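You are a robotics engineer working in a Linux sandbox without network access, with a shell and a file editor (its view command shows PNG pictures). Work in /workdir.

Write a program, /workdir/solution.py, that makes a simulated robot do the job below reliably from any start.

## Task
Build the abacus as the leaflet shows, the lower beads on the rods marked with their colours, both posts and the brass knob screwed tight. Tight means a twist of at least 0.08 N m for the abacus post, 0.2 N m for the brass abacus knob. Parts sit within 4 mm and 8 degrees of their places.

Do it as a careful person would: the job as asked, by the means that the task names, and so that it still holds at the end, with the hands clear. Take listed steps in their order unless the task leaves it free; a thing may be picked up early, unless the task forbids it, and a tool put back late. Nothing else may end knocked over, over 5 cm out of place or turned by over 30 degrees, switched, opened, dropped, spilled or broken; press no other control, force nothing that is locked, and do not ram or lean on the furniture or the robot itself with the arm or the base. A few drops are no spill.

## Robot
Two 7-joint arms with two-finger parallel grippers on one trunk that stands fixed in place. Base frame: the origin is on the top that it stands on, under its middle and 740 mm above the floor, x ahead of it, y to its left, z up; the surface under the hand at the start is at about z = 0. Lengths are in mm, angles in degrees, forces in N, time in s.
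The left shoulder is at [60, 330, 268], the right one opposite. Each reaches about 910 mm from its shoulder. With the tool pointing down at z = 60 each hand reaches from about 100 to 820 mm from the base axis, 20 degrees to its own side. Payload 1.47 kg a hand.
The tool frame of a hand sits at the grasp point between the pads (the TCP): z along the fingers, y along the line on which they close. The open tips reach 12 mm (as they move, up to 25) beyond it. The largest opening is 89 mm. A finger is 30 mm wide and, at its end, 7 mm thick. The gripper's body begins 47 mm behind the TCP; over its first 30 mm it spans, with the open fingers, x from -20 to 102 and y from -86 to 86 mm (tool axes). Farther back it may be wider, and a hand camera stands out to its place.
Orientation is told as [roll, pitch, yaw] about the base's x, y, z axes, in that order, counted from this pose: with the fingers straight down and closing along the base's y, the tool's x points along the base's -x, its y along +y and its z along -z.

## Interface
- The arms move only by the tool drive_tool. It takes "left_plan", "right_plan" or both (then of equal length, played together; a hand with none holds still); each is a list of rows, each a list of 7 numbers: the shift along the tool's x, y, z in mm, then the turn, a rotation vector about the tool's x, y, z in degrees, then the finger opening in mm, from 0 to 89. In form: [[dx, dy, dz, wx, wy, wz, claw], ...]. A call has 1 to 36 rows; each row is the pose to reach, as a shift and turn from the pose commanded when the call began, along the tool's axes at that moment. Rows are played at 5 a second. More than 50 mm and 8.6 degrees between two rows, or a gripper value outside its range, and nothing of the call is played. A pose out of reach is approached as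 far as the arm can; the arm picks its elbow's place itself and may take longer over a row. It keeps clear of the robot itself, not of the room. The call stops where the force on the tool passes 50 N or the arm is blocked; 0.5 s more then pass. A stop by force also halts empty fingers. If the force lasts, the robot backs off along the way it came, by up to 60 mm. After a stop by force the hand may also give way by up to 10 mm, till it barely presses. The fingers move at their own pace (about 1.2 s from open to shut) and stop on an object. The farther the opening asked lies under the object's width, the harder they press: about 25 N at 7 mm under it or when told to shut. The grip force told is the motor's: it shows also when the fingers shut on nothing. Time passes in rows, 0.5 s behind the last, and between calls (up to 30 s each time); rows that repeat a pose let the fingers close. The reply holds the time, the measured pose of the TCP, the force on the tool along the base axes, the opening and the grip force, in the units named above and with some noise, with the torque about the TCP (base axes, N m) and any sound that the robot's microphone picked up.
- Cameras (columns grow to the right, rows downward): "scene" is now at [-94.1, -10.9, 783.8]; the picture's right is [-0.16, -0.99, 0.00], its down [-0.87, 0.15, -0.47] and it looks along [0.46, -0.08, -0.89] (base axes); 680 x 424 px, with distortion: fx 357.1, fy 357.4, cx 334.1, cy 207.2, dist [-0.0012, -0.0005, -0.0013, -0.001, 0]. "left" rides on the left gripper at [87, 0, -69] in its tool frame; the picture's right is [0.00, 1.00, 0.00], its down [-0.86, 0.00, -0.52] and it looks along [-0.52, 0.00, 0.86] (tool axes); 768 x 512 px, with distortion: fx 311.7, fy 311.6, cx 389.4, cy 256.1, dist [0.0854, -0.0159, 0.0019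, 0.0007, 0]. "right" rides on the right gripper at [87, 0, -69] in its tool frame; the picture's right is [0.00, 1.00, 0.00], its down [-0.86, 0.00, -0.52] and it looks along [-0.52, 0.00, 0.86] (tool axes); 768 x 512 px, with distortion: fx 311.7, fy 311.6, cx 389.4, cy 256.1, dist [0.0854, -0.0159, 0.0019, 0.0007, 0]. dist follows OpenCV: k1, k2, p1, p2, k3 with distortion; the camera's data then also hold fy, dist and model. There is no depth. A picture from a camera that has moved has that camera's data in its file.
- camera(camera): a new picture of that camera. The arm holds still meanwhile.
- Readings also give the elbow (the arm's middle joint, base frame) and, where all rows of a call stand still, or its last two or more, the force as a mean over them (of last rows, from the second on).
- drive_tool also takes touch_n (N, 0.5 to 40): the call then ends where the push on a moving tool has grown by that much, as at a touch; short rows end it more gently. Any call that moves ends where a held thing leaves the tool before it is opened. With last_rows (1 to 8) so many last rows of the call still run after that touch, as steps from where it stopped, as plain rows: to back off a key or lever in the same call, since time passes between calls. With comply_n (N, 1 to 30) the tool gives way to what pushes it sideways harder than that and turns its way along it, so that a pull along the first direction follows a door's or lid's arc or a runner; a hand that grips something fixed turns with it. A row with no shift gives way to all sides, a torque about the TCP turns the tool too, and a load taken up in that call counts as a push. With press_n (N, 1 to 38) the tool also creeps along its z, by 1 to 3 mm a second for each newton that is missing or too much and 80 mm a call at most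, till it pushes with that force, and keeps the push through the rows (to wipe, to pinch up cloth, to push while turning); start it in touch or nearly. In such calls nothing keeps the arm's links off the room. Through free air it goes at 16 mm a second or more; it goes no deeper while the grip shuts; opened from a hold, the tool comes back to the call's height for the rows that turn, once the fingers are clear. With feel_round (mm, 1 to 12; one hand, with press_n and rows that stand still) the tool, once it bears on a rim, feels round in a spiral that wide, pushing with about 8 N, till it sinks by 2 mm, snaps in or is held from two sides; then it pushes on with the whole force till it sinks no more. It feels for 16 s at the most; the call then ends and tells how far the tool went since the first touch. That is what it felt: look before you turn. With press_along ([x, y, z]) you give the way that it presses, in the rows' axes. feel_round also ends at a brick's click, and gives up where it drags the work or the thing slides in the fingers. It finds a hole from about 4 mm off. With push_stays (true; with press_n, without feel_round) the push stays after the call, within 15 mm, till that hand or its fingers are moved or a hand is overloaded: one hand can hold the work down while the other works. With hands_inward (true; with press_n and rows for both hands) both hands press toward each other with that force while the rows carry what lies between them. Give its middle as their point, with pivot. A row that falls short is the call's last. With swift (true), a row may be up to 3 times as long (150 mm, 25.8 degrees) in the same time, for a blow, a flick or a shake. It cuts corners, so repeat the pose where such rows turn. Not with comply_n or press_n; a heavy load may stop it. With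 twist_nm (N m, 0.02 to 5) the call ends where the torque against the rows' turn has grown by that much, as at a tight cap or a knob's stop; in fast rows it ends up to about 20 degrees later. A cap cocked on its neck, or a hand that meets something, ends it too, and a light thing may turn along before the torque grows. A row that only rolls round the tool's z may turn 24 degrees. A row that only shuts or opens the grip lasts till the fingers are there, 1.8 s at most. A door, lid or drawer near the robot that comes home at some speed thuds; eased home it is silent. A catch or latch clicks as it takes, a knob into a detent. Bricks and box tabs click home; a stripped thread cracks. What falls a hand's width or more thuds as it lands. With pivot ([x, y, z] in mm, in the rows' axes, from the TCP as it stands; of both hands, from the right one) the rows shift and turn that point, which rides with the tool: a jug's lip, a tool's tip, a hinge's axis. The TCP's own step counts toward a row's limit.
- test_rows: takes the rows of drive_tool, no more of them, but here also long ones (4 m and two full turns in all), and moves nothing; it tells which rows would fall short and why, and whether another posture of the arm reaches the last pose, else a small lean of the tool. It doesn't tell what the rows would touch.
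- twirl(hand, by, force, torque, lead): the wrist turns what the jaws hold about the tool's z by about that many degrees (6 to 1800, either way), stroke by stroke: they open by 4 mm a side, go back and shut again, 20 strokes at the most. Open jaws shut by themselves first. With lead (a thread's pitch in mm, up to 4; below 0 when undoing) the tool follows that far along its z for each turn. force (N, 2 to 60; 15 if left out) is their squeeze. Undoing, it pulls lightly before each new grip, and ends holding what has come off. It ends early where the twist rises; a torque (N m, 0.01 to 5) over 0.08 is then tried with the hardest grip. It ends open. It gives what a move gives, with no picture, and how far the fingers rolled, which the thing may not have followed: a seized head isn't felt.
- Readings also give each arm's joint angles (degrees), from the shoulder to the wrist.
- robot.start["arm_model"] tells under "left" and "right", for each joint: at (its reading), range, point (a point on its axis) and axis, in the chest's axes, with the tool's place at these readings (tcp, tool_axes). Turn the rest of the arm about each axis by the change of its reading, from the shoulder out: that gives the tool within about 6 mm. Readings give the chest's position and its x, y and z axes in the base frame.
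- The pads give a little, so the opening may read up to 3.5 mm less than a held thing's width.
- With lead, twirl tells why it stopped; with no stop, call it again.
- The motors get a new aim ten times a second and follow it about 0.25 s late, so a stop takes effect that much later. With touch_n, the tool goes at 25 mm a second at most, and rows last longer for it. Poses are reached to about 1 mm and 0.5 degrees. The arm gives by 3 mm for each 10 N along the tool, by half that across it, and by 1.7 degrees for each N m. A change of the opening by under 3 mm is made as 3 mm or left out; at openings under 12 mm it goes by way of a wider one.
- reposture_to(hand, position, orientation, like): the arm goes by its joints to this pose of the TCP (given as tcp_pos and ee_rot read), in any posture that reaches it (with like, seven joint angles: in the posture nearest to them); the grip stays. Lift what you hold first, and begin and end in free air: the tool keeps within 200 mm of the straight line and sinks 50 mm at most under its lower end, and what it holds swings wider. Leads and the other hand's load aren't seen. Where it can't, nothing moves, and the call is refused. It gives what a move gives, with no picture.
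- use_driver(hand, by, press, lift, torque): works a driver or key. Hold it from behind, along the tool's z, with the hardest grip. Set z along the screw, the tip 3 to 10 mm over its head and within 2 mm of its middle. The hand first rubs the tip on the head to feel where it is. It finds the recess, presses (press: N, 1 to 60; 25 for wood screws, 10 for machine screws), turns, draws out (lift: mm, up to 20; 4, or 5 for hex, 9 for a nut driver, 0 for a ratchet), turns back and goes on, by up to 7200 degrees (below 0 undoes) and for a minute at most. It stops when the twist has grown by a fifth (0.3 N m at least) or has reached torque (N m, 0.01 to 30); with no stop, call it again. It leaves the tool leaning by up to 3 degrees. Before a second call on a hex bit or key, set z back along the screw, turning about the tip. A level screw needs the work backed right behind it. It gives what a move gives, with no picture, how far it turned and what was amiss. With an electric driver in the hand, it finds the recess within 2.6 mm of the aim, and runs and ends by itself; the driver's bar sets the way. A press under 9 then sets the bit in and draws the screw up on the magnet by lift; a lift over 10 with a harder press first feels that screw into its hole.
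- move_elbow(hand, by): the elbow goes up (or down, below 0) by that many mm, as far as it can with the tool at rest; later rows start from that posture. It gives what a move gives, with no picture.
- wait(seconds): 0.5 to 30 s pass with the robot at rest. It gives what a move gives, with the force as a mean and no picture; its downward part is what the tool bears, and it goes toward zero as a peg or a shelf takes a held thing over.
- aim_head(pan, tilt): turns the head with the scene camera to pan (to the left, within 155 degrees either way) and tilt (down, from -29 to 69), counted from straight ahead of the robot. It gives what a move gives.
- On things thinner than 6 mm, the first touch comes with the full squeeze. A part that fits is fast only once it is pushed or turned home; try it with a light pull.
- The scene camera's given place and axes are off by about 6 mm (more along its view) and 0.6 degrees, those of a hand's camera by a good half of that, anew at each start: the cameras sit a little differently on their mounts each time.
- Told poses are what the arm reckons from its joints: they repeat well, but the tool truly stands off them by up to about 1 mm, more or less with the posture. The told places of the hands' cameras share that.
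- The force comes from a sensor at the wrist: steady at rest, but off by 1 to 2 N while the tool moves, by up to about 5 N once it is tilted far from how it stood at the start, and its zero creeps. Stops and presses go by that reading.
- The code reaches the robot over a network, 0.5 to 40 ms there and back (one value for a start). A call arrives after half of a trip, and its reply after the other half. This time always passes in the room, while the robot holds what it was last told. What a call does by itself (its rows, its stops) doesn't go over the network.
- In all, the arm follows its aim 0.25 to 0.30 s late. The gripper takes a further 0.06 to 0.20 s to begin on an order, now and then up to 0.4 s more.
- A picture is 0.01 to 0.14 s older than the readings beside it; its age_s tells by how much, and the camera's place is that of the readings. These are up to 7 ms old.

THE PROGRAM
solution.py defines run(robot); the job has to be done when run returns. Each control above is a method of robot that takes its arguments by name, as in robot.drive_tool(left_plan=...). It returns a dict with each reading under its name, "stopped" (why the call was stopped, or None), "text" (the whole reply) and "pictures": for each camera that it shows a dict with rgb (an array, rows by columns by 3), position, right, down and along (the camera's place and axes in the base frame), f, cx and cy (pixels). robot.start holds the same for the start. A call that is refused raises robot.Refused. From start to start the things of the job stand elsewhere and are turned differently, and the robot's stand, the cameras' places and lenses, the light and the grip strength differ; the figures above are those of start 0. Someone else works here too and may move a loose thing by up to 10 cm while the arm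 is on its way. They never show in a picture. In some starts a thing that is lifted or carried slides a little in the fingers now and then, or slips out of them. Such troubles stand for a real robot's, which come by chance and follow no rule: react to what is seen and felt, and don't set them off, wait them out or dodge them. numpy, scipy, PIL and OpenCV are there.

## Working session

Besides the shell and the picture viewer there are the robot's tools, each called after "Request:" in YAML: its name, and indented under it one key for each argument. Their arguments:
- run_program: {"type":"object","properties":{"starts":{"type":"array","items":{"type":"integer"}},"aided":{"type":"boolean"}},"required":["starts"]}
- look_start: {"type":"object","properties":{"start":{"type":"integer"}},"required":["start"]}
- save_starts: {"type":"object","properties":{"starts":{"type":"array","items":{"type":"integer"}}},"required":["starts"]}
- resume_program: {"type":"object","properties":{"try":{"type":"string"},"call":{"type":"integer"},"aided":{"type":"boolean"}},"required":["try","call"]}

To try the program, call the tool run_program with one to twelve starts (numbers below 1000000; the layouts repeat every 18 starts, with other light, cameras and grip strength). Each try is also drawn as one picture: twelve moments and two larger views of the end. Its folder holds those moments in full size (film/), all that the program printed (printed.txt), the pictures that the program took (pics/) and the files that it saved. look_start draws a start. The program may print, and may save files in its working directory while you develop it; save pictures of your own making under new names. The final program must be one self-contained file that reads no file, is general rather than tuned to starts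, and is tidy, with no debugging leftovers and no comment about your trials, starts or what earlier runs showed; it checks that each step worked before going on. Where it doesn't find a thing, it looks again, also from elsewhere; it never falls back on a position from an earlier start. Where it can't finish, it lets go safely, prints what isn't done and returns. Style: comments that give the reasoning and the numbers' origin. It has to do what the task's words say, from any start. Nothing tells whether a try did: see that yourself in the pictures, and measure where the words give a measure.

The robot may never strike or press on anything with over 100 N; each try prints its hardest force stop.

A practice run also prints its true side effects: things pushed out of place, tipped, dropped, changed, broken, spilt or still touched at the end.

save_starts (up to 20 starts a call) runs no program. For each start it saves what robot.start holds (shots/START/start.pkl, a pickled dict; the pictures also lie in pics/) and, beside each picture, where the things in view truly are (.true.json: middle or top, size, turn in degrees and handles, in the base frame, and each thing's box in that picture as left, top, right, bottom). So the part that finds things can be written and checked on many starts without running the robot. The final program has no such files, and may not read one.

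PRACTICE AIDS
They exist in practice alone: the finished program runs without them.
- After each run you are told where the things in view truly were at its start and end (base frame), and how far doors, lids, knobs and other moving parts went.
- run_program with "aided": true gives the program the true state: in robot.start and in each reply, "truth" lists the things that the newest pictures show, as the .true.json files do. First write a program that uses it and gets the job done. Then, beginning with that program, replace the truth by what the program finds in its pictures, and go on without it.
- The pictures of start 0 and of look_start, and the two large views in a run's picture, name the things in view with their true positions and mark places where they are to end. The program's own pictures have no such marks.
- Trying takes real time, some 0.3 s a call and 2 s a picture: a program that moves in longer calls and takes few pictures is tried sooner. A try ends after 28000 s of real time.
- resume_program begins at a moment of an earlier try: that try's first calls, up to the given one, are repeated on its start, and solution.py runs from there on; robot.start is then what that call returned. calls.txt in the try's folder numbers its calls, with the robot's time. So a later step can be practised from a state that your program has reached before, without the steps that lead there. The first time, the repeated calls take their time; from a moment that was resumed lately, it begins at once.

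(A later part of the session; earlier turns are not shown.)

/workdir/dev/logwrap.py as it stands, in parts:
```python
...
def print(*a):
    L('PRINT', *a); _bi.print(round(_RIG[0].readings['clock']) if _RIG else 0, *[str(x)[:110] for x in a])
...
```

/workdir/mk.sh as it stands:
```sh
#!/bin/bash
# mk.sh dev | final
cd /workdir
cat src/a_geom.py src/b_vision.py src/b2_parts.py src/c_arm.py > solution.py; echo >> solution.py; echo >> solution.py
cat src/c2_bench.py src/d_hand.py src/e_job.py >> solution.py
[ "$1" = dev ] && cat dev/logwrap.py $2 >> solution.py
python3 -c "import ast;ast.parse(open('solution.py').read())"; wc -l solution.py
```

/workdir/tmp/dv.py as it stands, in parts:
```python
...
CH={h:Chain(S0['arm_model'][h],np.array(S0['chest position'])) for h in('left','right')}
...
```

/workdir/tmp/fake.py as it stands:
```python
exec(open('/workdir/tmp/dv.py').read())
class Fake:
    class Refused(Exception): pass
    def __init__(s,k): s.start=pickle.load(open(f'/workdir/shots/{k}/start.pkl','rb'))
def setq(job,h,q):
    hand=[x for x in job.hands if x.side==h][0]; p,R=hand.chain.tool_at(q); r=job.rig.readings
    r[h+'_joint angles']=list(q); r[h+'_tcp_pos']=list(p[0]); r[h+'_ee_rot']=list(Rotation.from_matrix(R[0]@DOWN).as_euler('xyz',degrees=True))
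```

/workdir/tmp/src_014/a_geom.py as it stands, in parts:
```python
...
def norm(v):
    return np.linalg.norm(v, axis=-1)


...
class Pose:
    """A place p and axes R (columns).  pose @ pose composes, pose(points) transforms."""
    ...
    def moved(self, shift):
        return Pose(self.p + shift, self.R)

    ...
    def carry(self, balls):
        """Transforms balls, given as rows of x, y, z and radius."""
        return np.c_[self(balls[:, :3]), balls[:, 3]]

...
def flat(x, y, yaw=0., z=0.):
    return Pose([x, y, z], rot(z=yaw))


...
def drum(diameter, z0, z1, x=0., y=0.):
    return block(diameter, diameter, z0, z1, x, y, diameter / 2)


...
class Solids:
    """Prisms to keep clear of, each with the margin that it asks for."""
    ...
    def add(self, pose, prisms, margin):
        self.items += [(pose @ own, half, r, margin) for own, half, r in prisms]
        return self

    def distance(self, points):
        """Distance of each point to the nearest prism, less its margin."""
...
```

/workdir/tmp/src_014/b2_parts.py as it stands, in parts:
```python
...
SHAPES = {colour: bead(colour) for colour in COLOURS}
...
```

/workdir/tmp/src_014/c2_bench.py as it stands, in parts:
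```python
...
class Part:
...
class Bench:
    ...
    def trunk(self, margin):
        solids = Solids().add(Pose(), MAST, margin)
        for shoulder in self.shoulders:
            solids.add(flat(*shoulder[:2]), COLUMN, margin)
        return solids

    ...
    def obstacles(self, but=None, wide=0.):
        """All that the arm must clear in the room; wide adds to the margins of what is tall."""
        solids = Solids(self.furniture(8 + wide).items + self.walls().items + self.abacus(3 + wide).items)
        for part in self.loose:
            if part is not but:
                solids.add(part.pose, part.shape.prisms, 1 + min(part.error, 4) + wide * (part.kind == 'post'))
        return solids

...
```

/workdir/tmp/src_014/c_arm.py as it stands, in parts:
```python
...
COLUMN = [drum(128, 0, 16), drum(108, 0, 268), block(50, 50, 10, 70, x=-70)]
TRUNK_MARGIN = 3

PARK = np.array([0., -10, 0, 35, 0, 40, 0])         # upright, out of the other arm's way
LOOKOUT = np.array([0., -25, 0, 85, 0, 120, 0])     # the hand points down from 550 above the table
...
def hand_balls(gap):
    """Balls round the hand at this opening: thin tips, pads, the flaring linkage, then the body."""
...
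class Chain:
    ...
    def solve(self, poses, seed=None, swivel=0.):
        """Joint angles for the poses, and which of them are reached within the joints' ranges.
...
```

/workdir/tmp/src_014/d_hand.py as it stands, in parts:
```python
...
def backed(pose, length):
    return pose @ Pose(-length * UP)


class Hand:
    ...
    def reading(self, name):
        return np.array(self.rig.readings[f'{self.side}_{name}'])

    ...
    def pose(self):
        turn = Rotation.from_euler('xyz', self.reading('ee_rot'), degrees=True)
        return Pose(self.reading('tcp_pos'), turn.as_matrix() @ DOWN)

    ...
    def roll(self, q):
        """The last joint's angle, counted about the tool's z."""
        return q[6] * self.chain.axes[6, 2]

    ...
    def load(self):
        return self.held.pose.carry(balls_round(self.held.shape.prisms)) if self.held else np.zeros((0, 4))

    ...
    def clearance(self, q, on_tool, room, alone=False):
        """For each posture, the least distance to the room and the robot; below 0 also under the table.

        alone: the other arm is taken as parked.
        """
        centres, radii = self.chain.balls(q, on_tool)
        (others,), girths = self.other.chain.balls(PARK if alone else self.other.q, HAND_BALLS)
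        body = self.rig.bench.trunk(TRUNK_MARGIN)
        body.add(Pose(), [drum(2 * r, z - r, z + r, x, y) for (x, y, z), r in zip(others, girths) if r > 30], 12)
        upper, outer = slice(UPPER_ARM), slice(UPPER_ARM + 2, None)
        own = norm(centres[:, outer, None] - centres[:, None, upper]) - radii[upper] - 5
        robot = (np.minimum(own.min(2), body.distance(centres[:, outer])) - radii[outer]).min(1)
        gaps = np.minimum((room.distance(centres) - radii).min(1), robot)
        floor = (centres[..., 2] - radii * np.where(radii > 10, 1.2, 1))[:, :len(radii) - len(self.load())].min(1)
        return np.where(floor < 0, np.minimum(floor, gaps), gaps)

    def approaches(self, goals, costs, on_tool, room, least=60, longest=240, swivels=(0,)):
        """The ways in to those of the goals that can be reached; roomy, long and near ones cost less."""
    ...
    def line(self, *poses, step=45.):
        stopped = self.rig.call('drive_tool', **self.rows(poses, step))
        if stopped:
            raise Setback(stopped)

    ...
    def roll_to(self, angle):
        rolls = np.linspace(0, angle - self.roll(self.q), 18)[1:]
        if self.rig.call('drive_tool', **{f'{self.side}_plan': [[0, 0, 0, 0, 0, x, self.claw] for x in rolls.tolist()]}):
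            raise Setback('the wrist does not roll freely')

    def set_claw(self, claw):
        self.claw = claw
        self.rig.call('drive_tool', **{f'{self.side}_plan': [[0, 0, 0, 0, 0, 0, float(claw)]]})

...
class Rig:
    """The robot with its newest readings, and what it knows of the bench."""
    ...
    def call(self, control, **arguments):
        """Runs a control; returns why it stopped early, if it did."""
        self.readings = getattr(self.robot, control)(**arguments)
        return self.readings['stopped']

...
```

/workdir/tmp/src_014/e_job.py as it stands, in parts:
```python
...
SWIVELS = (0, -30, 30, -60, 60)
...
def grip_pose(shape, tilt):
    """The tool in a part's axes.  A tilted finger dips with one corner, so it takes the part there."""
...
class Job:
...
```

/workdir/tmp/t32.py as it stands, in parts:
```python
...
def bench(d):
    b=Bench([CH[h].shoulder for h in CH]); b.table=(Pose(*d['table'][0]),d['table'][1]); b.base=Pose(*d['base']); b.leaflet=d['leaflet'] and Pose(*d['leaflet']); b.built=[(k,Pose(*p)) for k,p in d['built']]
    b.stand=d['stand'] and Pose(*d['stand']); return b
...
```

```bash
cd /workdir; cat tmp/t46.py; python3 tmp/t46.py 2>&1 | tail -30 | cut -c1-250; python3 - <<'E'
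import glob,re,numpy as np,collections
D=collections.defaultdict(list)
for f in glob.glob('runs/014*/log.txt'):
    for l in open(f):
        if 'SEAT' in l: D[l.split()[2]].append(eval(l[l.index('['):]))
for k,v in D.items():
    v=np.array(v); print(k,len(v),'there',np.percentile(v[:,0],[0,10,50]).round(2),'above',np.percentile(v[:,1],[50,90,100]).round(2),'below',np.percentile(v[:,2],[50,90,100]).round(2),'margin',(v[:,0]-v[:,1]).min().round(2),(v[:,0]-v[:,2]).min().round(2))
E
grep -n -B8 -A12 "PRINT Trying" runs/014_start1/log.txt | cut -c1-200 | head -60
```

```text
# grips actually used near columns / mast, and parts that moved between survey and grip
import re,glob,numpy as np
for f in sorted(glob.glob('runs/01[34]*/log.txt')):
    last=None; S=None
    for l in open(f):
        if 'survey:' in l: S=eval(l[l.index('['):l.rindex(']')+1])
        if 'best_grip:' in l and 'None' not in l: last=l
        if 'test_rows every' in l:
            k=last.split()[2]; n=[float(x) for x in re.findall(r'-?\d+\.\d*',last.split(k,1)[1])]
            x,y=n[:2]; dc=min(np.hypot(x-60,y-s*330) for s in(1,-1)); dm=np.hypot(x,y)
            d=min([np.hypot(x-a,y-b) for kk,a,b,e in S if kk==k] or [999])
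            if dc<145 or dm<125 or d>15: print(f[5:16],l[:7],k,x,y,f'col {dc:.0f} mast {dm:.0f} moved {d:.0f}',re.search('left|right',last)[0],last[last.rindex('['):last.rindex(']')+1])
013_start5/   683.6 yellow 179.1 -117.7 col 243 mast 214 moved 85 left [  0.   0. 135.]
013_start5/   738.1 yellow 220.0 -601.0 col 315 mast 640 moved 168 right [ 0.  0. 45.]
013_start5/   822.6 blue 380.0 120.0 col 383 mast 398 moved 48 right [  0.   0. 150.]
013_start5/   853.1 blue 87.1 45.1 col 286 mast 98 moved 2 right [   0.  -26. -135.]
013_start5/   878.0 blue 379.7 119.3 col 383 mast 398 moved 48 right [  0.   0. 150.]
013_start5/   910.4 blue 135.1 -266.4 col 98 mast 299 moved 2 left [   0.  -26. -120.]
013_start5/   934.8 blue 379.9 119.3 col 383 mast 398 moved 48 left [   0.    0. -105.]
014_start1/   436.8 green 198.9 304.3 col 141 mast 364 moved 3 right [   0.    0. -150.]
014_start1/   577.7 yellow 189.6 -321.0 col 130 mast 373 moved 3 left [  0.   0. 135.]
014_start1/   858.8 rail 243.8 -123.1 col 277 mast 273 moved 796 left [  0.    0.  168.6]
014_start10   661.3 yellow 62.6 -206.5 col 124 mast 216 moved 2 right [   0.  -26. -105.]
014_start10   686.4 yellow 299.4 -119.7 col 319 mast 322 moved 221 right [  0.   0. -45.]
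014_start10   805.7 blue 142.9 227.5 col 132 mast 269 moved 2 left [  0. -26. 135.]
014_start10   829.4 blue 259.5 80.0 col 320 mast 272 moved 189 left [ 0.  0. 75.]
014_start11   626.4 yellow 184.0 -334.1 col 124 mast 381 moved 1 left [   0.  -26. -150.]
014_start11   651.6 yellow 259.7 -200.9 col 238 mast 328 moved 153 left [   0.    0. -150.]
014_start11   937.8 knob 113.3 -36.9 col 298 mast 119 moved 1 right [  0. -26. 180.]
014_start11   961.3 knob 261.2 -39.6 col 353 mast 264 moved 147 right [   0.     0.  -164.9]
014_start13   453.0 green 260.1 81.0 col 319 mast 272 moved 182 right [ 0.  0. 90.]
014_start13   482.0 green 85.5 30.1 col 301 mast 91 moved 1 right [   0.  -26. -165.]
014_start13   506.6 green 300.0 120.8 col 318 mast 323 moved 233 right [  0.   0. 120.]
014_start13   563.7 yellow 185.7 -552.2 col 255 mast 583 moved 102 right [  0.   0. 105.]
014_start13   622.9 yellow 300.0 -558.9 col 332 mast 634 moved 145 right [ 0.  0. 45.]
014_start4/   448.8 green 56.7 78.5 col 252 mast 97 moved 3 right [   0.  -26. -150.]
014_start4/   473.1 green 257.7 119.3 col 289 mast 284 moved 102 right [  0.   0. 120.]
014_start4/   517.0 green 154.6 -323.4 col 95 mast 358 moved 2 left [ 0. 50. 15.]
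014_start6/   446.7 green 94.9 -1.8 col 330 mast 95 moved 2 left [  0. -26. 180.]
014_start6/   471.4 green 260.1 79.0 col 321 mast 272 moved 56 left [ 0.  0. 90.]
014_start6/   567.7 yellow 210.8 -52.0 col 316 mast 217 moved 54 right [0. 0. 0.]
014_start6/   738.5 blue 220.0 -81.6 col 295 mast 235 moved 90 left [  0.   0. 105.]
post 15 there [0.   0.   0.21] above [0.16 0.43 0.53] below [0.   0.39 0.52] margin -0.12 0.0
green 27 there [0.6  0.64 0.71] above [0.38 0.42 0.44] below [0.38 0.46 0.54] margin 0.18 0.16
yellow 23 there [0.69 0.75 0.78] above [0.37 0.42 0.47] below [0.39 0.48 0.5 ] margin 0.23 0.25
blue 20 there [0.57 0.6  0.66] above [0.37 0.42 0.43] below [0.38 0.41 0.43] margin 0.21 0.21
beam 5 there [0.84 0.84 0.87] above [0.58 0.64 0.65] below [0.52 0.53 0.53] margin 0.26 0.32
red 15 there [0.74 0.75 0.81] above [0.31 0.37 0.37] below [0.31 0.36 0.38] margin 0.38 0.42
rail 5 there [0.76 0.78 0.82] above [0.24 0.34 0.36] below [0.27 0.28 0.28] margin 0.44 0.49
knob 5 there [0.84 0.84 0.86] above [0.12 0.18 0.2 ] below [0.21 0.25 0.25] margin 0.67 0.6
326-  496.7   drive_  l [264.8, -252.4, 84.9] [-0.2, 0.3, 105.1] g49.7 F[-0.4, -0.7, -0.2] q[66, 37, 6, 89, -5, 54, -1]   
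327-  497.7   PIC 46 left pick
328-  497.7 observe: 4 shown of 15 (0.3s)
329-  497.7 best_grip: yellow [ 264.5 -251.8    0. ][0. 0. 0.] ev 5.4 left cost 1 len 240.0 [ 264.5 -251.8   26.5][  0.   0. 105.] (0.1s)
330-  497.7   test_rows every row is in reach
331-  501.3   drive_* l [264.7, -251.4, 27.0] [0.0, -0.4, 105.1] g49.7 F[-0.3, -0.6, 0.1] q[66, 43, 6, 90, -6, 48, -1]   
332-  502.6   drive_  l [264.8, -251.4, 27.1] [0.0, -0.3, 105.1] g35.6 F[-0.2, -0.4, 0.2] q[66, 43, 6, 90, -6, 48, -1]   
333-  504.2   drive_  l [264.9, -251.6, 170.0] [-0.1, -0.2, 105.1] g0.0 F[0.0, -0.5, 0.1] q[64, 32, 8, 83, -5, 66, -2]  STOP stopped in row 5 (left hand): the held thing left the tool; the commanded p
334:  504.2 PRINT Trying again: stopped in row 5 (left hand): the held thing left the tool; the commanded pose is now the measured one
335-  505.8   drive_  l [264.9, -251.4, 170.3] [-0.1, -0.3, 105.1] g44.6 F[-0.1, -0.6, -0.2] q[64, 32, 8, 83, -5, 66, -2]   
336-  507.3   drive_  l [264.9, -252.1, 266.1] [0.0, -0.3, 105.1] g44.6 F[-0.4, -0.2, 0.1] q[65, 30, 9, 70, -5, 80, -2]   
337-  508.3   PIC 47 left recover
338-  508.3 observe: 9 shown of 14 (0.4s)
339-  508.3 best_grip: yellow [ 265.5 -258.5    0. ][0. 0. 0.] ev 0.8 left cost 3 len 240.0 [ 265.5 -258.5   26.5][ 0.  0. 90.] (0.1s)
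340-  510.4   drive_  l [265.9, -258.8, 266.5] [0.1, 0.2, 90.3] g50.0 F[-0.2, -0.2, -0.1] q[63, 32, 11, 68, -6, 81, -16]   
341-  511.4   PIC 48 left pick
342-  511.4 observe: 5 shown of 14 (0.2s)
343-  511.4 best_grip: yellow [ 265.6 -258.5    0. ][0. 0. 0.] ev 1.7 left cost 3 len 240.0 [ 265.6 -258.5   26.5][ 0.  0. 75.] (0.1s)
344-  513.4   drive_  l [265.7, -258.1, 86.3] [0.0, -0.2, 74.6] g49.7 F[-0.4, -0.4, -0.2] q[60, 39, 14, 86, -10, 56, -28]   
345-  514.4   PIC 49 left pick
346-  514.4 observe: 4 shown of 14 (0.4s)
```

```bash
cd /workdir; python3 - <<'E'
import re
p='src/c_arm.py'; s=open(p).read()
s=s.replace("TRUNK_MARGIN = 3\n","""TRUNK_MARGIN = 3
SHUNNED = [drum(108, 48, 268)]      # test_rows shows that the robot keeps its hands 28 from this much of a column
""")
open(p,'w').write(s)
p='src/d_hand.py'; s=open(p).read()
s=s.replace("""        body = self.rig.bench.trunk(TRUNK_MARGIN)
""","""        body = self.rig.bench.trunk(TRUNK_MARGIN)
        for shoulder in self.rig.bench.shoulders:
            body.add(flat(*shoulder[:2]), SHUNNED, 28)
""")
open(p,'w').write(s)
E
cat > tmp/t47.py <<'E'
exec(open('/workdir/tmp/fake.py').read())
LY=pickle.load(open('tmp/layouts.pk','rb'))
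for k in sorted(LY):
    job=Job(Fake(k)); B=job.bench
    B.table=flat(400,0),np.array([600.,900])
    L=LY[k]
    for n,x,y,yaw in L:
        if 'base' in n: B.base=flat(x,y,yaw)
    B.loose=[Part(n.split()[0],flat(x,y),1.,2.) for n,x,y,yaw in L if 'bead' in n]
    for h in CH: setq(job,h,PARK)
    print(k,len(B.loose))
    for p in list(B.loose):
        dc=min(np.hypot(p.pose.p[0]-60,p.pose.p[1]-s*330) for s in(1,-1)); dm=norm(p.pose.p)
        if dc>118 and dm>92: continue
        print('   ',p.kind,p.pose.p[:2].round(),round(dc),round(dm))
        room=B.obstacles(but=p)
        for claw,shift in ((50,0),(42,0),(50,6),(89,0),(89,6)):
            out=[]
            for hand in job.hands:
              for tilt in (0,-15,-26,-40,20,35,50,65):
                g=grip_pose(p.shape,tilt); d=-g.R[:,2]*[1,1,0]; g=g.moved(shift*d/max(norm(d),1e-6))
                goals=[p.pose@flat(0,0,yaw)@g for yaw in np.arange(0,360,7.5)]
                w=hand.approaches(goals,np.zeros(len(goals)),hand_balls(claw),room,swivels=SWIVELS)
                if w: out.append(f"{hand.side[0]}{tilt}:{len(w)}/{max(hand.clearance(x.q,hand_balls(claw),room,True)[0] for x in w):.0f}")
            print('       ',claw,shift,*out)
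E
time python3 tmp/t47.py
```

```text
0 0
1 0
2 0
3 0
4 0
5 0
6 0
7 0
8 0
9 0
10 0
11 0
12 0
13 0
14 0
15 0
16 0
17 0
real	0m0.332s
user	0m0.441s
sys	0m0.052s
```

```bash
cd /workdir; python3 -c "
import pickle;L=pickle.load(open('tmp/layouts.pk','rb'));print(L[4][:30])"; sed -i "s/if 'bead' in n\]/if n.split()[0] in COLOURS]/" tmp/t47.py; time python3 tmp/t47.py
```

```text
[('base', 328.0, -121.0, -164.0), ('green', 353.0, 81.0, -5.0), ('green', 436.0, 63.0, -40.0), ('green', 155.0, -323.0, 129.0), ('green', 56.0, 78.0, 5.0), ('yellow', 157.0, -218.0, 73.0), ('yellow', 507.0, -160.0, 86.0), ('yellow', 628.0, -344.0, -18.0), ('yellow', 191.0, 191.0, -169.0), ('blue', 409.0, -4.0, -2.0), ('blue', 185.0, 50.0, 28.0), ('blue', 495.0, -53.0, -36.0), ('red', 242.0, -249.0, 4.0), ('red', 526.0, 33.0, 78.0), ('red', 373.0, 326.0, 68.0), ('beam', 473.0, 208.0, 16.0), ('rail', 380.0, -382.0, 82.0), ('blue', 156.0, -449.0, 1.0), ('knob', 488, -226, 0), ('post', 520, -370, 0), ('post', 521, -309, 0)]
0 15
    yellow [ 76. 222.] 109 235
        50 0 l-26:23/12 l65:12/3 r50:25/7 r65:23/3
        42 0 l-26:24/12 l65:15/3 r50:35/7 r65:28/3
        50 6 l-26:36/15 l65:15/3 r-26:4/8 r50:33/12 r65:28/3
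        89 0 l-26:22/11 l65:8/3 r50:19/7 r65:13/3
        89 6 l-26:34/13 l65:10/3 r-26:4/8 r50:22/13 r65:18/3
1 15
2 15
    blue [104. 230.] 109 252
        50 0 l-26:23/12 l65:11/7 r-26:22/9 r50:44/8 r65:26/7
        42 0 l-26:24/12 l65:13/8 r-26:22/9 r50:49/8 r65:31/8
        50 6 l-26:36/17 l65:10/11 r-26:36/11 r50:49/14 r65:25/11
        89 0 l-26:22/12 l65:7/8 r-26:17/9 r50:34/8 r65:16/8
        89 6 l-26:34/17 l65:6/13 r-26:31/11 r50:39/14 r65:15/13
    red [ 62. -64.] 266 89
        50 0 l-15:28/4 l-26:25/15 l35:26/10 l50:36/25 l65:15/29 r-15:8/4 r-26:15/10 r35:27/10 r50:10/11 r65:3/17
        42 0 l-15:31/4 l-26:25/15 l35:26/10 l50:38/24 l65:15/28 r-15:8/4 r-26:15/10 r35:27/10 r50:10/11 r65:3/18
        50 6 l-15:28/7 l-26:30/21 l35:31/13 l50:43/28 l65:14/33 r-15:9/7 r-26:20/16 r35:32/13 r50:11/16 r65:2/15
        89 0 l-15:24/4 l-26:25/15 l35:21/12 l50:20/25 l65:13/26 r-15:8/4 r-26:13/10 r35:22/12 r50:3/16 r65:3/14
        89 6 l-15:25/7 l-26:30/21 l35:26/15 l50:23/28 l65:10/29 r-15:9/7 r-26:20/16 r35:27/15 r50:4/22 r65:2/12
    yellow [ 115. -428.] 112 443
        50 0 r-26:30/17 r65:26/18
        42 0 r-26:31/17 r65:26/17
        50 6 r-26:42/23 r65:27/23
        89 0 r-26:29/17 r65:22/21
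        89 6 r-26:40/23 r65:24/24
3 15
4 15
    green [ 155. -323.] 95 358
        50 0 r65:10/8
        42 0 r65:10/7
        50 6 l-26:25/5 r-26:5/5 r65:14/10
        89 0 r65:12/12
        89 6 l-26:25/5 r-26:5/5 r65:14/10
5 15
    blue [ 135. -267.] 98 299
        50 0 l-26:11/2 l65:2/1 r-26:3/2 r65:2/1
        42 0 l-26:11/2 l65:2/1 r-26:3/2 r65:2/1
        50 6 l-26:26/8 l50:10/2 l65:6/3 r-26:6/8 r65:7/3
        89 0 l-26:11/2 l65:2/3 r-26:3/2 r65:1/3
        89 6 l-26:26/8 l50:5/2 l65:4/3 r-26:6/8 r65:2/3
6 15
7 15
8 15
9 15
    blue [133. 412.] 110 433
        50 0 l-26:24/14 l65:28/18
        42 0 l-26:25/14 l65:29/17
        50 6 l-26:38/20 l65:29/22
        89 0 l-26:23/14 l65:22/24
        89 6 l-26:36/20 l65:24/26
10 15
11 15
12 15
13 15
    green [85. 30.] 301 90
        50 0 l-26:43/6 l35:45/5 l50:14/10 l65:7/3 r-26:55/6 r35:44/5 r50:24/10 r65:5/3
        42 0 l-26:43/6 l35:45/6 l50:14/10 l65:7/3 r-26:55/6 r35:44/6 r50:24/10 r65:5/3
        50 6 l-26:47/10 l35:45/6 l50:16/12 l65:4/3 r-26:60/10 r35:44/6 r50:22/12 r65:5/3
        89 0 l-26:43/6 l35:43/5 l50:9/10 l65:6/3 r-26:50/6 r35:39/5 r50:23/10 r65:5/3
        89 6 l-26:47/10 l35:45/5 l50:10/12 l65:6/3 r-26:60/10 r35:44/5 r50:21/12 r65:5/3
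    yellow [  55. -247.] 83 253
        50 0
        42 0
        50 6
        89 0
        89 6 l65:2/0 r65:1/0
14 14
15 15
16 15
17 13
    red [87. 14.] 317 88
        50 0 l-26:37/6 l35:51/3 l50:24/11 l65:14/8 r-26:40/6 r35:44/3 r50:30/11 r65:14/8
        42 0 l-26:37/6 l35:52/3 l50:25/11 l65:14/9 r-26:40/6 r35:44/3 r50:30/11 r65:14/8
        50 6 l-26:49/10 l35:53/3 l50:25/13 l65:14/8 r-26:55/10 r35:49/3 r50:30/13 r65:14/7
        89 0 l-26:37/6 l35:45/3 l50:19/11 l65:12/6 r-26:40/6 r35:40/3 r50:27/11 r65:13/6
        89 6 l-26:49/10 l35:51/3 l50:21/13 l65:14/7 r-26:55/10 r35:47/3 r50:29/13 r65:14/5
real	0m57.189s
user	0m57.044s
sys	0m0.344s
```

```bash
cd /workdir; sed -i 's/for claw,shift in .*/for claw,shift in ((50,9),(50,12),(50,15)):/; s/if dc>118 and dm>92/if dc>100/' tmp/t47.py; time python3 tmp/t47.py | grep -v "^[0-9]"
```

```text
    green [ 155. -323.] 95 358
        50 9 l-26:30/8 l50:8/3 r-26:7/8 r65:16/12
        50 12 l-26:30/11 l50:7/6 r-26:14/11 r65:16/12
        50 15 l-26:34/14 l50:7/9 r-26:27/14 r65:18/15
    blue [ 135. -267.] 98 299
        50 9 l-26:36/11 l50:16/4 l65:6/3 r-26:14/11 r65:9/3
        50 12 l-26:41/14 l50:21/7 l65:7/5 r-26:26/14 r65:8/5
        50 15 l-26:49/17 l50:20/10 l65:6/4 r-26:33/17 r65:10/6
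    yellow [  55. -247.] 83 253
        50 9
        50 12
        50 15 l65:1/2 r-26:3/2 r65:1/2
real	0m8.937s
user	0m9.020s
sys	0m0.116s
```

```bash
cd /workdir; cat > tmp/t48.py <<'E'
exec(open('/workdir/tmp/fake.py').read())
S=Solids().add(Pose(),SHUNNED,28); C=Solids().add(Pose(),COLUMN[:2],3)
for tilt in (-26,-35,50,65):
  for gap in (50,89):
    g=grip_pose(SHAPES['red'],tilt); hb=hand_balls(gap)
    sgn=-np.sign(g.R[0,2])
    for r in np.arange(130,60,-.5):
        b=Pose([sgn*r,0,g.p[2]],g.R).carry(hb); d=S.distance(b[:,:3])-b[:,3]
        if d.min()<0: break
    r1=r; k=d.argmin()
    for r in np.arange(130,60,-.5):
        b=Pose([sgn*r,0,g.p[2]],g.R).carry(hb); d=C.distance(b[:,:3])-b[:,3]
        if d.min()<0: break
    print(tilt,gap,'tcp offset',round(sgn*g.p[0],1),'z',round(g.p[2],1),'limit',r1,hb[k],'column',r)
job=Job(Fake(13)); B=job.bench; B.table=flat(400,0),np.array([600.,900])
for h in CH: setq(job,h,PARK)
p=flat(55,-247)
for hand in job.hands:
  for tilt in (-26,-32,-40,50,65):
    g=grip_pose(SHAPES['red'],tilt); d=-g.R[:,2]*[1,1,0]; g=g.moved(14*d/norm(d))
    y0=np.degrees(np.arctan2(83,-5))-np.degrees(np.arctan2(d[1],d[0]))
    for dy in (-15,0,15):
        goal=p@flat(0,0,y0+dy)@g; o=[]
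        for sw in SWIVELS:
            q,ok=hand.chain.solve([goal],swivel=sw)
            o.append(f"{hand.clearance(q,hand_balls(50),Solids(),True)[0]:.0f}" if ok[0] else '-')
        print(hand.side,tilt,dy,o,q[0].round())
E
python3 tmp/t48.py
```

```text
-26 50 tcp offset 0.0 z 30.6 limit 95.5 [-42.  -8. -93.  17.] column 82.5
-26 89 tcp offset 0.0 z 30.6 limit 95.5 [-42.  -8. -93.  17.] column 70.5
-35 50 tcp offset 3.2 z 30.7 limit 89.0 [-9.   31.5   5.54  7.  ] column 81.0
-35 89 tcp offset 3.2 z 30.7 limit 79.5 [-42.  -8. -93.  17.] column 60.5
50 50 tcp offset 8.4 z 29.2 limit 110.0 [ 92.   0. -68.  21.] column 85.0
50 89 tcp offset 8.4 z 29.2 limit 110.0 [ 92.   0. -68.  21.] column 85.0
65 50 tcp offset 13.0 z 25.9 limit 95.0 [11.5  28.6  18.84  3.7 ] column 81.0
65 89 tcp offset 13.0 z 25.9 limit 80.0 [ 92.   0. -68.  21.] column 60.5
left -26 -15 ['-12', '-33', '-12', '-47', '-12'] [  27.   52.   60.  120.  -89.   28. -135.]
left -26 0 ['-11', '-51', '-11', '-50', '-11'] [  31.   50.   60.  120.  -94.   34. -112.]
left -26 15 ['-11', '-', '-11', '-28', '-11'] [ 35.  48.  60. 120. -94.  41. -95.]
left -32 -15 ['-8', '-35', '-0', '-56', '2'] [  25.   54.   60.  122. -103.   24. -124.]
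left -32 0 ['-', '-46', '8', '-41', '8'] [  29.   50.   60.  123. -108.   32. -101.]
left -32 15 ['2', '-33', '2', '-25', '2'] [  35.   48.   60.  122. -106.   41.  -84.]
left -40 -15 ['-2', '-26', '-7', '-66', '-18'] [ 40.  50.  60. 131.  46. -34. 102.]
left -40 0 ['-', '-2', '-2', '-39', '-2'] [  28.   50.   60.  125. -127.   32.  -84.]
left -40 15 ['-2', '-', '-2', '-33', '-2'] [  35.   47.   60.  126. -120.   44.  -71.]
left 50 -15 ['-', '-7', '-25', '-69', '-29'] [ 34.  60.  60. 137.  21. -46. -68.]
left 50 0 ['-43', '-37', '-70', '-20', '-69'] [ 44.  64.  60. 133.  31. -62. -61.]
left 50 15 ['-34', '-', '-34', '-51', '-34'] [  35.   48.   60.  131. -136.   52.  122.]
left 65 -15 ['-', '-21', '-', '-21', '-45'] [ 25.  83.  60. 139.  -4. -58. -75.]
left 65 0 ['-51', '-47', '-58', '-43', '-57'] [ 39.  84.  60. 134.   5. -78. -67.]
left 65 15 ['-', '-', '-65', '-65', '-65'] [  34.   57.   60.  137. -158.   73.  130.]
right -26 -15 ['-', '-', '-', '-', '-26'] [ 43. -43.  60. 178.  43.  67. -24.]
right -26 0 ['-', '-', '-', '1', '-26'] [ 52. -42.  60. 178.  40.  65. -28.]
right -26 15 ['-', '-', '-', '-1', '-'] [ 61. -43.  60. 178.  38.  64. -33.]
right -32 -15 ['2', '2', '2', '2', '-9'] [ 36. -31.  60. 173.  33.  64. -19.]
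right -32 0 ['8', '8', '8', '8', '-9'] [ 45. -30.  60. 173.  30.  62. -23.]
right -32 15 ['2', '2', '2', '2', '-11'] [ 55. -31.  60. 174.  27.  61. -26.]
right -40 -15 ['-2', '-2', '-2', '-2', '-2'] [ 29. -14.  60. 168.  17.  62.  -9.]
right -40 0 ['-2', '-2', '-2', '-2', '-2'] [ 38. -13.  60. 167.  13.  61. -11.]
right -40 15 ['-2', '-2', '-2', '-2', '-2'] [ 48. -14.  60. 168.  10.  60. -14.]
right 50 -15 ['-', '-', '-', '-', '-'] [  20.   10.   60.  160.   -5.   66. -170.]
right 50 0 ['-', '-', '-', '-', '-'] [  30.   11.   60.  159.  -10.   66. -171.]
right 50 15 ['-', '-', '-', '-', '-'] [  41.   11.   60.  159.  -13.   67. -173.]
right 65 -15 ['-', '-', '-', '-29', '-21'] [  12.   50.   60.  145.  -30.   86. -143.]
right 65 0 ['-', '-', '-', '-55', '-43'] [  24.   50.   60.  144.  -32.   89. -145.]
right 65 15 ['-', '-', '-', '-', '-65'] [  35.   49.   60.  144.  -34.   91. -146.]
```

```bash
cd /workdir; cat tmp/t45.py; cat tmp/t40.py; grep -h "fit measure" runs/014*/log.txt | awk '{print $5}' | sort -n | awk '{a[NR]=$1} END{print a[1],a[int(NR*.02)],a[int(NR*.1)],a[int(NR/2)],NR}'
```

```text
src=open('tmp/t44.py').read().split("if __name__")[0]; exec(src)
def about(p,x,z,t): return (p@Pose([0,0,159])).nudged([x,0,z,0,t,0])@Pose([0,0,-159])
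def test2(name,pieces,free,offs,starts,reach):
    R=[];t0=time.time()
    for f,v in V:
        ref=fit(POST_SHAFT,v.tool@Pose(*v.d['held'][1]),[v],[.4,.3,.7,0,.05,0],3)[0]
        for off in offs:
            st=about(ref,*off)
            p,s=best_fit(pieces,[about(st,*x) for x in starts],[v],free,reach)
            R.append([*ref.step_to(p)[[0,2,4]],s])
    R=np.array(R); print(name,'mean',R.mean(0),'sd',R.std(0),'max',np.abs(R).max(0),'bad',((np.abs(R[:,0])>1.5)|(np.abs(R[:,1])>2)).mean().round(2),round((time.time()-t0)/len(R),2))
for tone in (None,'dim'):
  PIN=[(lathe((5.6,159),(5.6,164),(2,170)),tone)]
  P=POST_SHAFT+rings((16,109))+PIN
  for free in ([3,.3,3,0,.1,0],[3,.3,3,0,.3,0],[3,.3,3,0,1,0]):
    test2(f'{tone}{free} nominal',P,free,[(0,0,0)],[(0,0,0)],3)
    test2(f'{tone}{free} nominal6',P,free,[(0,0,0)],[(0,0,0)],6)
    test2(f'{tone}{free} slid   ',P,free,[(3,0,0),(0,-4,0),(-2.5,2.5,0),(2.5,2.5,0)],[(x,z,0) for x in(-3,0,3) for z in(-3,0,3)],5)
exec(open('tmp/dv.py').read())
ims=[]
for run in sorted(glob.glob('runs/014*'),key=lambda x:int(x.split('start')[1])):
    fs=sorted(glob.glob(run+'/p*.pkl'))[:32]; n=0
    for f in fs:
        d=pickle.load(open(f,'rb'))
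        if d['by'] not in('pick','sight'): continue
        T=[t for t in d['truth'] or [] if 'post' in t['name'] and 'stand' not in t['name']]
        v=load(f); tp=v.tool.p
        P=[Pose(p[0]) for k,p,e,ev in d['loose'] if k=='post']
        if not P: continue
        p=min(P,key=lambda p:norm(p.p[:2]-tp[:2]))
        if norm(p.p[:2]-tp[:2])>30: continue
        q,s=SHAPES['post'].fit(p,[v],[8,8,0,0,0,0],max(3,14/(norm(p.p+90*UP-v.pose.p)/311)))
        t=min(T,key=lambda t:norm(np.array(t['centre'][:2])-tp[:2]))['centre'] if T else None
        print(f[5:],d['by'],round(tp[2]),p.p[:2],q.p[:2],round(s,2),t)
        if n<3:
            c=v.project(q(np.array([[0,0,100.]])))[0].astype(int); o=(max(c[0]-50,0),max(c[1]-70,0))
            im=cv2.resize(bgr(v)[o[1]:o[1]+140,o[0]:o[0]+100],(200,280),interpolation=cv2.INTER_CUBIC)
            cv2.putText(im,f'{run[14:]} {s:.2f}',(3,15),0,.5,(255,255,255),1); ims.append(im); n+=1 if d['by']=='pick' else 5
sheet(ims,'tmp/o.png',9,(160,224))
0.14 0.29 0.45 0.66 162
```

```bash
cd /workdir; cat tmp/t44.py; grep -h -A3 "fit measure" runs/014*/log.txt | grep -v "^--" | head -20 | cut -c1-200; python3 - <<'E'
import glob,re,numpy as np,collections
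D=collections.defaultdict(list)
for f in glob.glob('runs/014*/log.txt'):
    k=None
    for l in open(f):
        if 'best_grip:' in l: k=l.split()[2]
        if 'fit measure' in l: D[k].append(float(l.split()[4]))
for k,v in D.items(): print(k,len(v),np.percentile(v,[0,10,50,100]).round(2))
E
```

```text
exec(open('tmp/dv.py').read())
V=[]
for f in sorted(glob.glob('runs/014*/p0[0-3]*.pkl')):
    d=pickle.load(open(f,'rb'))
    if d['by']=='measure' and d['held'][0]=='post':
        v=load(f); 
        if d['read'][d['cam']+'_finger_gap']>9 and not (f[14:16] in('5/','7/','9/') and d['read']['clock']>220): V.append((f,v))
print(len(V))
nom=grip_pose(SHAPES['post'],0).inv()
def test(name,pieces,free,off=(0,0,0),reach=14,show=False):
    R=[]
    for f,v in V:
        ref=fit(POST_SHAFT,v.tool@Pose(*v.d['held'][1]),[v],[.4,.3,.7,0,.05,0],3)[0]
        st=(ref@Pose([0,0,159])).nudged([off[0],0,off[1],0,off[2],0])@Pose([0,0,-159])
        p=fit(pieces,st,[v],free,reach)[0]; p,s,_=fit(pieces,p,[v],free,3)
        R.append([*ref.step_to(p)[[0,1,2,4]],s])
    R=np.array(R); print(name,off,'mean',R.mean(0),'sd',R.std(0),'max',np.abs(R).max(0))
    if show: print(R)
if __name__=='__main__':
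  PIN=[(lathe((5.6,159),(5.6,164),(2,170)),None)]
  for nm,P in (('shaft',POST_SHAFT),('+ring',POST_SHAFT+rings((16,109))),('+ring+pin',POST_SHAFT+rings((16,109))+PIN)):
    for free in ([5,.3,5,0,2,0],[5,.3,5,0,.01,0],[5,.3,.01,0,2,0]):
        test(nm+str(free),P,free)
  ims=[]
  for f,v in V[::6]:
    im=cv2.resize(bgr(v,.5)[340:440,349:429],None,fx=5,fy=5,interpolation=cv2.INTER_CUBIC)
    im=(im*(.6+.4*cv2.resize(v.free[340:440,349:429],None,fx=5,fy=5))[...,None]).astype(np.uint8)
    draw(im,v,POST_SHAFT+PIN,v.tool@Pose(*v.d['held'][1]),(0,255,0),5,(349,340)); ims.append(im)
  sheet(ims[:8],'tmp/o.png',4,(400,500))
   91.9     fit measure sup 0.54 step [-0.1  0.  -0.1 -0.   0.   0. ] 
   91.9 fit_base: 0.91 (0.0s)
   91.9 find_base: True [471.1 -24.4   0. ][   0.     0.  -126.1] (0.0s)
   91.9 measure: True held [  0.2   0.  157.7][-0.  0. -0.] (0.1s)
   94.3     fit measure sup 0.56 step [ 0.1 -0.1 -0.   0.   0.  -0. ] 
   94.3 fit_base: 0.91 (0.0s)
   94.3 find_base: True [470.7 -24.    0. ][   0.    0. -126.] (0.0s)
   94.3 measure: True held [  0.1  -0.1 157.8][-0.  0.  0.] (0.1s)
  229.1     fit measure sup 0.70 step [-0.  -0.1 -0.2  0.  -0.   0. ] 
  229.1 fit_base: 0.97 (0.0s)
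  229.1 find_base: True [470.5 -23.7   0. ][   0.     0.  -126.1] (0.0s)
  229.1 measure: True held [  0.2  -0.1 159.2][ 0. -0.  0.] (0.1s)
  231.3     fit measure sup 0.63 step [ 0.1 -0.  -0.1  0.   0.   0. ] 
  231.3 fit_base: 0.97 (0.0s)
  231.3 find_base: True [470.1 -23.6   0. ][   0.    0. -126.] (0.0s)
  231.3 measure: True held [  0.   -0.1 159.3][-0.  0.  0.] (0.1s)
  356.1     fit measure sup 0.66 step [ 1.2  0.  -1.3 -0.   0.2 -0. ] 
  356.1 fit_base: 0.83 (0.0s)
  356.1 find_base: True [470.9 -23.7   0. ][   0.     0.  -126.1] (0.0s)
  356.1 measure: True held [ 0.1 -0.  26.9][ 0. -0. -0.] (0.1s)
post 59 [0.14 0.41 0.59 0.77]
green 27 [0.56 0.62 0.68 0.95]
yellow 24 [0.59 0.69 0.74 0.94]
blue 20 [0.45 0.6  0.67 0.91]
beam 6 [0.33 0.34 0.66 1.  ]
red 15 [0.45 0.47 0.78 1.  ]
rail 6 [0.45 0.51 0.6  0.69]
knob 5 [0.79 0.81 0.88 0.91]
```

```bash
cd /workdir; for k in 9 7 5; do grep -n -B3 -m1 twirl runs/014_start$k/calls.txt | cut -c1-200; done; grep -B4 -m3 twirl runs/014_start3/calls.txt | cut -c1-160 | tail -5;  grep -n twirl runs/014_start3/calls.txt | cut -c1-100
```

```text
50-50 76.8 s drive_tool
51-51 77.6 s drive_tool
52-52 81.5 s drive_tool
53:53 144.1 s twirl
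63-63 103.3 s drive_tool
64-64 104.1 s drive_tool
65-65 108.0 s drive_tool
66:66 170.3 s twirl
84-84 134.9 s drive_tool
85-85 135.7 s drive_tool
86-86 139.6 s drive_tool
87:87 203.0 s twirl
99 247.6 s drive_tool
100 249.2 s drive_tool
101 250.0 s drive_tool
102 254.0 s drive_tool
103 316.9 s twirl
66:66 173.8 s twirl
68:68 204.6 s twirl
103:103 316.9 s twirl
105:105 354.0 s twirl
596:596 1095.9 s twirl
598:598 1161.8 s twirl
```

```bash
cd /workdir; cat > dev/x_twirl.py <<'E'

def run(robot):
    st = dict(robot.start); st.setdefault('arm_model', _pk.load(open('/workdir/shots/0/start.pkl','rb'))['arm_model']) if 'arm_model' not in st else None
    robot.start.update(st)
    rig = Rig(robot); hand = min(rig.hands, key=lambda h: h.pose.p[2]); hand.claw = float(hand.reading('finger_gap'))
    for by, lead, n in ((220, 1, 10), (-220, -1, 10)):
        total = 0
        for _ in range(n):
            hand.roll_to(-by / 2)
            s = rig.call('twirl', hand=hand.side, by=by, force=60, lead=lead, **({'torque': .12} if by > 0 else {}))
            r = rig.readings; hand.claw = float(hand.reading('finger_gap')); total += r['fingers rolled']
            _bi.print(round(r['clock']), total, r.get('strokes'), r[hand.side + '_tcp_pos'], hand.claw, r[hand.side + '_gripper_force'], round(hand.roll(hand.q)), s)
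            if s or hand.claw < 11: break
        L(r['text'])
    hand.claw = 0
    hand.line(backed(hand.pose, 40)); _bi.print(rig.readings[hand.side + '_finger_gap'])
E
./mk.sh dev dev/x_twirl.py; cat dev/x_oracle.py | head -12
```

```text
1487 solution.py
import re
def run(robot):
    job = Job(robot); rig = job.rig; l, r = job.hands
    job.bench.find_room(list(job.head_views()))
    r.travel(PARK)
    def probe(hand, poses, claw):
        rows = [[*hand.pose.step_to(p).tolist(), claw] for p in poses]
        return robot.test_rows(**{hand.side + '_plan': rows})['text']
    p = Pose([250, -200, 330], rot(z=90) @ DOWN)
    q = l.chain.solve([p])[0][0]; l.travel(q, p); L(l.q)
    col = np.array([60, -330, 0.])
    for claw in (0, 50, 89):
```

Request:
resume_program:
  try: "014_start9"
  call: 52

```text
start 9: the program ran to its end; ended at 361 s after 39 calls; force stops 0; side effects: sb post1 is still touched; picture: runs/016_start9/film.png
truly, at the start (base frame, mm): toy abacus base middle [457.0, 389.0, 103.0], turned 180.0 degrees; green abacus bead middle [544.0, 211.0, 10.0], turned -62.0 degrees; green abacus bead middle [230.0, 217.0, 10.0], turned -163.0 degrees; green abacus bead middle [327.0, 174.0, 10.0], turned 90.0 degrees; green abacus bead middle [308.0, 512.0, 10.0], turned 116.0 degrees; yellow abacus bead middle [393.0, -232.0, 10.0], turned 169.0 degrees; yellow abacus bead middle [96.0, -57.0, 10.0], turned 31.0 degrees; yellow abacus bead middle [289.0, 70.0, 10.0], turned -68.0 degrees; yellow abacus bead middle [215.0, 294.0, 10.0], turned -127.0 degrees; blue abacus bead middle [525.0, 53.0, 10.0], turned -1.0 degrees; blue abacus bead middle [474.0, 248.0, 10.0], turned 86.0 degrees; blue abacus bead middle [396.0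, 201.0, 10.0], turned -9.0 degrees; red abacus bead middle [148.0, 48.0, 10.0], turned -23.0 degrees; red abacus bead middle [418.0, 588.0, 10.0], turned 157.0 degrees; white abacus beam middle [522.0, 613.0, 6.0], turned 115.0 degrees; black abacus rail middle [341.0, -103.0, 7.0], turned -14.0 degrees
truly, at the end (base frame, mm): toy abacus base middle [457.0, 388.0, 103.0], turned 179.0 degrees; green abacus bead middle [544.0, 211.0, 10.0], turned -62.0 degrees; green abacus bead middle [230.0, 217.0, 10.0], turned -163.0 degrees; green abacus bead middle [327.0, 174.0, 10.0], turned 90.0 degrees; green abacus bead middle [308.0, 512.0, 10.0], turned 116.0 degrees; yellow abacus bead middle [393.0, -232.0, 10.0], turned 169.0 degrees; yellow abacus bead middle [96.0, -57.0, 10.0], turned 31.0 degrees; yellow abacus bead middle [289.0, 70.0, 10.0], turned -68.0 degrees; yellow abacus bead middle [215.0, 294.0, 10.0], turned -127.0 degrees; blue abacus bead middle [525.0, 53.0, 10.0], turned -1.0 degrees; blue abacus bead middle [474.0, 248.0, 10.0], turned 86.0 degrees; blue abacus bead middle [396.0, 201.0, 10.0], turned -9.0 degrees; red abacus bead middle [148.0, 48.0, 10.0], turned -23.0 degrees; red abacus bead middle [418.0, 588.0, 10.0], turned 157.0 degrees; white abacus beam middle [522.0, 613.0, 6.0], turned 115.0 degrees; black abacus rail middle [341.0, -103.0, 7.0], turned -14.0 degrees
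94 220.0 2 [537.4, 389.1, 182.6] 15.7 0.0 110 None
108 440.0 2 [537.4, 388.8, 181.7] 15.7 0.1 110 None
120 660.0 2 [537.4, 388.6, 181.6] 15.7 0.0 110 None
133 880.0 2 [537.4, 389.2, 180.9] 15.7 0.0 110 None
146 1100.0 2 [537.5, 388.9, 180.1] 15.7 0.0 110 None
159 1320.0 2 [537.4, 388.6, 179.2] 15.7 0.2 109 None
174 1540.0 2 [538.0, 386.4, 179.6] 15.7 0.0 110 None
190 1760.0 2 [537.9, 390.3, 179.0] 15.7 0.0 110 None
206 1980.0 2 [537.2, 387.6, 179.2] 15.7 0.0 109 None
222 2200.0 2 [537.6, 388.1, 178.5] 15.7 0.1 110 None
237 -220.0 2 [537.6, 387.1, 178.8] 15.7 0.0 -109 None
253 -440.0 2 [537.5, 387.9, 179.1] 15.7 0.1 -109 None
269 -660.0 2 [537.4, 387.3, 179.8] 15.7 0.2 -110 None
284 -880.0 2 [537.1, 388.1, 180.2] 15.7 0.2 -110 None
300 -1100.0 2 [537.8, 386.9, 180.8] 15.7 0.1 -110 None
316 -1320.0 2 [537.2, 388.0, 181.5] 15.7 0.1 -110 None
331 -1540.0 2 [537.6, 387.1, 182.5] 15.7 0.0 -110 None
347 -1760.0 2 [537.0, 388.0, 182.9] 15.7 0.0 -110 None
360 -1980.0 2 [537.0, 387.9, 187.9] 9.9 23.1 -110 it has come off its thread and is still held
9.9
```

```bash
cd /workdir; cat > dev/x_twirl.py <<'E'

def run(robot):
    st = dict(robot.start); st.setdefault('arm_model', _pk.load(open('/workdir/shots/0/start.pkl','rb'))['arm_model']) if 'arm_model' not in st else None
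    robot.start.update(st)
    rig = Rig(robot); hand = min(rig.hands, key=lambda h: h.pose.p[2]); hand.claw = float(hand.reading('finger_gap'))
    def show(tag, s=None):
        r = rig.readings
        _bi.print(tag, round(r['clock'], 1), r[hand.side + '_tcp_pos'], r[hand.side + '_finger_gap'], r[hand.side + '_gripper_force'], round(hand.roll(hand.q)), r[hand.side + '_wrist_torque'], r[hand.side + '_force'], (s or '')[:60])
    def roll(by, step, **k):
        n = int(abs(by) / step) + 1
        return rig.call('drive_tool', **{hand.side + '_plan': [[0, 0, by * i / n / 360, 0, 0, by * i / n, hand.claw] for i in range(1, n + 1)]}, **k)
    for n in range(8):
        hand.roll_to(-110); hand.set_claw(0)
        s = roll(220, 15, twist_nm=.05); show('stroke', s)
        if s: break
        hand.set_claw(18)
    for _ in range(2):
        rig.call('wait', seconds=.5); show('rest')
    hand.set_claw(18); hand.roll_to(-40); show('open'); hand.set_claw(0); show('shut')
    for _ in range(5):
        show('slip', roll(10, 2))
    rig.call('wait', seconds=.5); show('rest')
    show('twist.08', roll(30, 2, twist_nm=.08))
    hand.set_claw(18); show('open')
    L(rig.readings['text'])
E
./mk.sh dev dev/x_twirl.py
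```

```text
1496 solution.py
```

Request:
resume_program:
  try: "014_start9"
  call: 52

```text
start 9: the program ran to its end; ended at 167 s after 36 calls; force stops 0; side effects: none; picture: runs/017_start9/film.png
truly, at the start (base frame, mm): toy abacus base middle [457.0, 389.0, 103.0], turned 180.0 degrees; green abacus bead middle [544.0, 211.0, 10.0], turned -62.0 degrees; green abacus bead middle [230.0, 217.0, 10.0], turned -163.0 degrees; green abacus bead middle [327.0, 174.0, 10.0], turned 90.0 degrees; green abacus bead middle [308.0, 512.0, 10.0], turned 116.0 degrees; yellow abacus bead middle [393.0, -232.0, 10.0], turned 169.0 degrees; yellow abacus bead middle [96.0, -57.0, 10.0], turned 31.0 degrees; yellow abacus bead middle [289.0, 70.0, 10.0], turned -68.0 degrees; yellow abacus bead middle [215.0, 294.0, 10.0], turned -127.0 degrees; blue abacus bead middle [525.0, 53.0, 10.0], turned -1.0 degrees; blue abacus bead middle [474.0, 248.0, 10.0], turned 86.0 degrees; blue abacus bead middle [396.0, 201.0, 10.0], turned -9.0 degrees; red abacus bead middle [148.0, 48.0, 10.0], turned -23.0 degrees; red abacus bead middle [418.0, 588.0, 10.0], turned 157.0 degrees; white abacus beam middle [522.0, 613.0, 6.0], turned 115.0 degrees; black abacus rail middle [341.0, -103.0, 7.0], turned -14.0 degrees
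truly, at the end (base frame, mm): toy abacus base middle [457.0, 389.0, 103.0], turned 180.0 degrees; green abacus bead middle [544.0, 211.0, 10.0], turned -62.0 degrees; green abacus bead middle [230.0, 217.0, 10.0], turned -163.0 degrees; green abacus bead middle [327.0, 174.0, 10.0], turned 90.0 degrees; yellow abacus bead middle [393.0, -232.0, 10.0], turned 169.0 degrees; yellow abacus bead middle [96.0, -57.0, 10.0], turned 31.0 degrees; yellow abacus bead middle [289.0, 70.0, 10.0], turned -68.0 degrees; yellow abacus bead middle [215.0, 294.0, 10.0], turned -127.0 degrees; blue abacus bead middle [525.0, 53.0, 10.0], turned -1.0 degrees; blue abacus bead middle [474.0, 248.0, 10.0], turned 86.0 degrees; blue abacus bead middle [396.0, 201.0, 10.0], turned -9.0 degrees; red abacus bead middle [148.0, 48.0, 10.0], turned -23.0 degrees; red abacus bead middle [418.0, 588.0, 10.0], turned 157.0 degrees; white abacus beam middle [522.0, 613.0, 6.0], turned 115.0 degrees; black abacus rail middle [341.0, -103.0, 7.0], turned -14.0 degrees; abacus post middle [538.0, 389.0, 106.0], turned -83.0 degrees
stroke 90.9 [537.2, 388.7, 182.5] 9.9 23.0 110 [0.01, -0.04, -0.01] [1.4, 2.0, 0.5] 
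stroke 101.9 [537.3, 388.6, 182.1] 9.6 22.3 110 [-0.03, -0.01, -0.01] [0.0, 0.6, 0.3] 
stroke 113.1 [537.4, 388.8, 181.2] 9.9 22.9 110 [-0.03, -0.06, -0.01] [0.1, 1.0, -0.1] 
stroke 123.1 [537.4, 388.8, 181.0] 9.9 22.6 110 [-0.04, -0.04, -0.01] [-0.1, 0.1, 0.1] 
stroke 133.4 [537.4, 389.0, 179.9] 9.6 23.0 110 [0.0, -0.07, 0.01] [-0.5, 0.2, 0.4] 
stroke 145.1 [537.3, 388.8, 179.7] 9.6 22.6 91 [-0.02, -0.09, -0.03] [-0.6, 0.4, 0.3] stopped in row 15 (left hand): the torque grew by the amount
rest 146.1 [537.3, 388.9, 179.7] 9.6 23.0 91 [-0.01, -0.02, -0.03] [-0.1, 0.0, 0.2] 
rest 147.1 [537.3, 388.9, 179.7] 9.6 23.1 91 [-0.03, -0.03, -0.02] [-0.2, 0.0, 0.3] 
open 152.0 [537.2, 389.2, 179.6] 17.7 0.1 -40 [0.04, -0.01, 0.0] [-0.1, -0.3, 0.3] 
shut 153.2 [537.5, 389.3, 179.5] 9.9 23.0 -40 [0.02, -0.06, 0.01] [0.8, -0.4, 0.2] 
slip 154.9 [537.6, 389.0, 179.5] 9.9 22.7 -30 [0.02, -0.07, 0.01] [0.8, 2.2, 0.2] 
slip 156.6 [537.5, 388.9, 179.5] 9.6 23.3 -20 [-0.01, -0.05, 0.07] [-0.5, 0.2, 0.2] 
slip 158.4 [537.6, 389.0, 179.5] 9.9 23.1 -10 [0.04, -0.05, 0.1] [-0.2, -0.5, 0.3] 
slip 160.1 [537.7, 389.0, 179.5] 9.9 22.9 0 [-0.01, -0.1, 0.06] [-0.6, -0.2, 0.2] 
slip 161.9 [537.5, 388.8, 179.5] 9.9 22.6 10 [-0.04, -0.01, 0.02] [0.0, 0.3, 0.6] 
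rest 162.9 [537.5, 388.9, 179.5] 9.9 22.8 10 [0.01, -0.01, 0.0] [-0.2, -0.1, 0.6] 
twist.08 165.3 [537.6, 388.8, 179.5] 9.6 22.5 17 [-0.01, -0.06, -0.03] [-0.4, 0.2, 0.4] stopped in row 5 (left hand): the torque grew by the amount 
open 166.8 [537.7, 388.8, 179.4] 17.7 0.0 17 [0.03, -0.07, 0.01] [-0.4, -0.2, 0.5]
```

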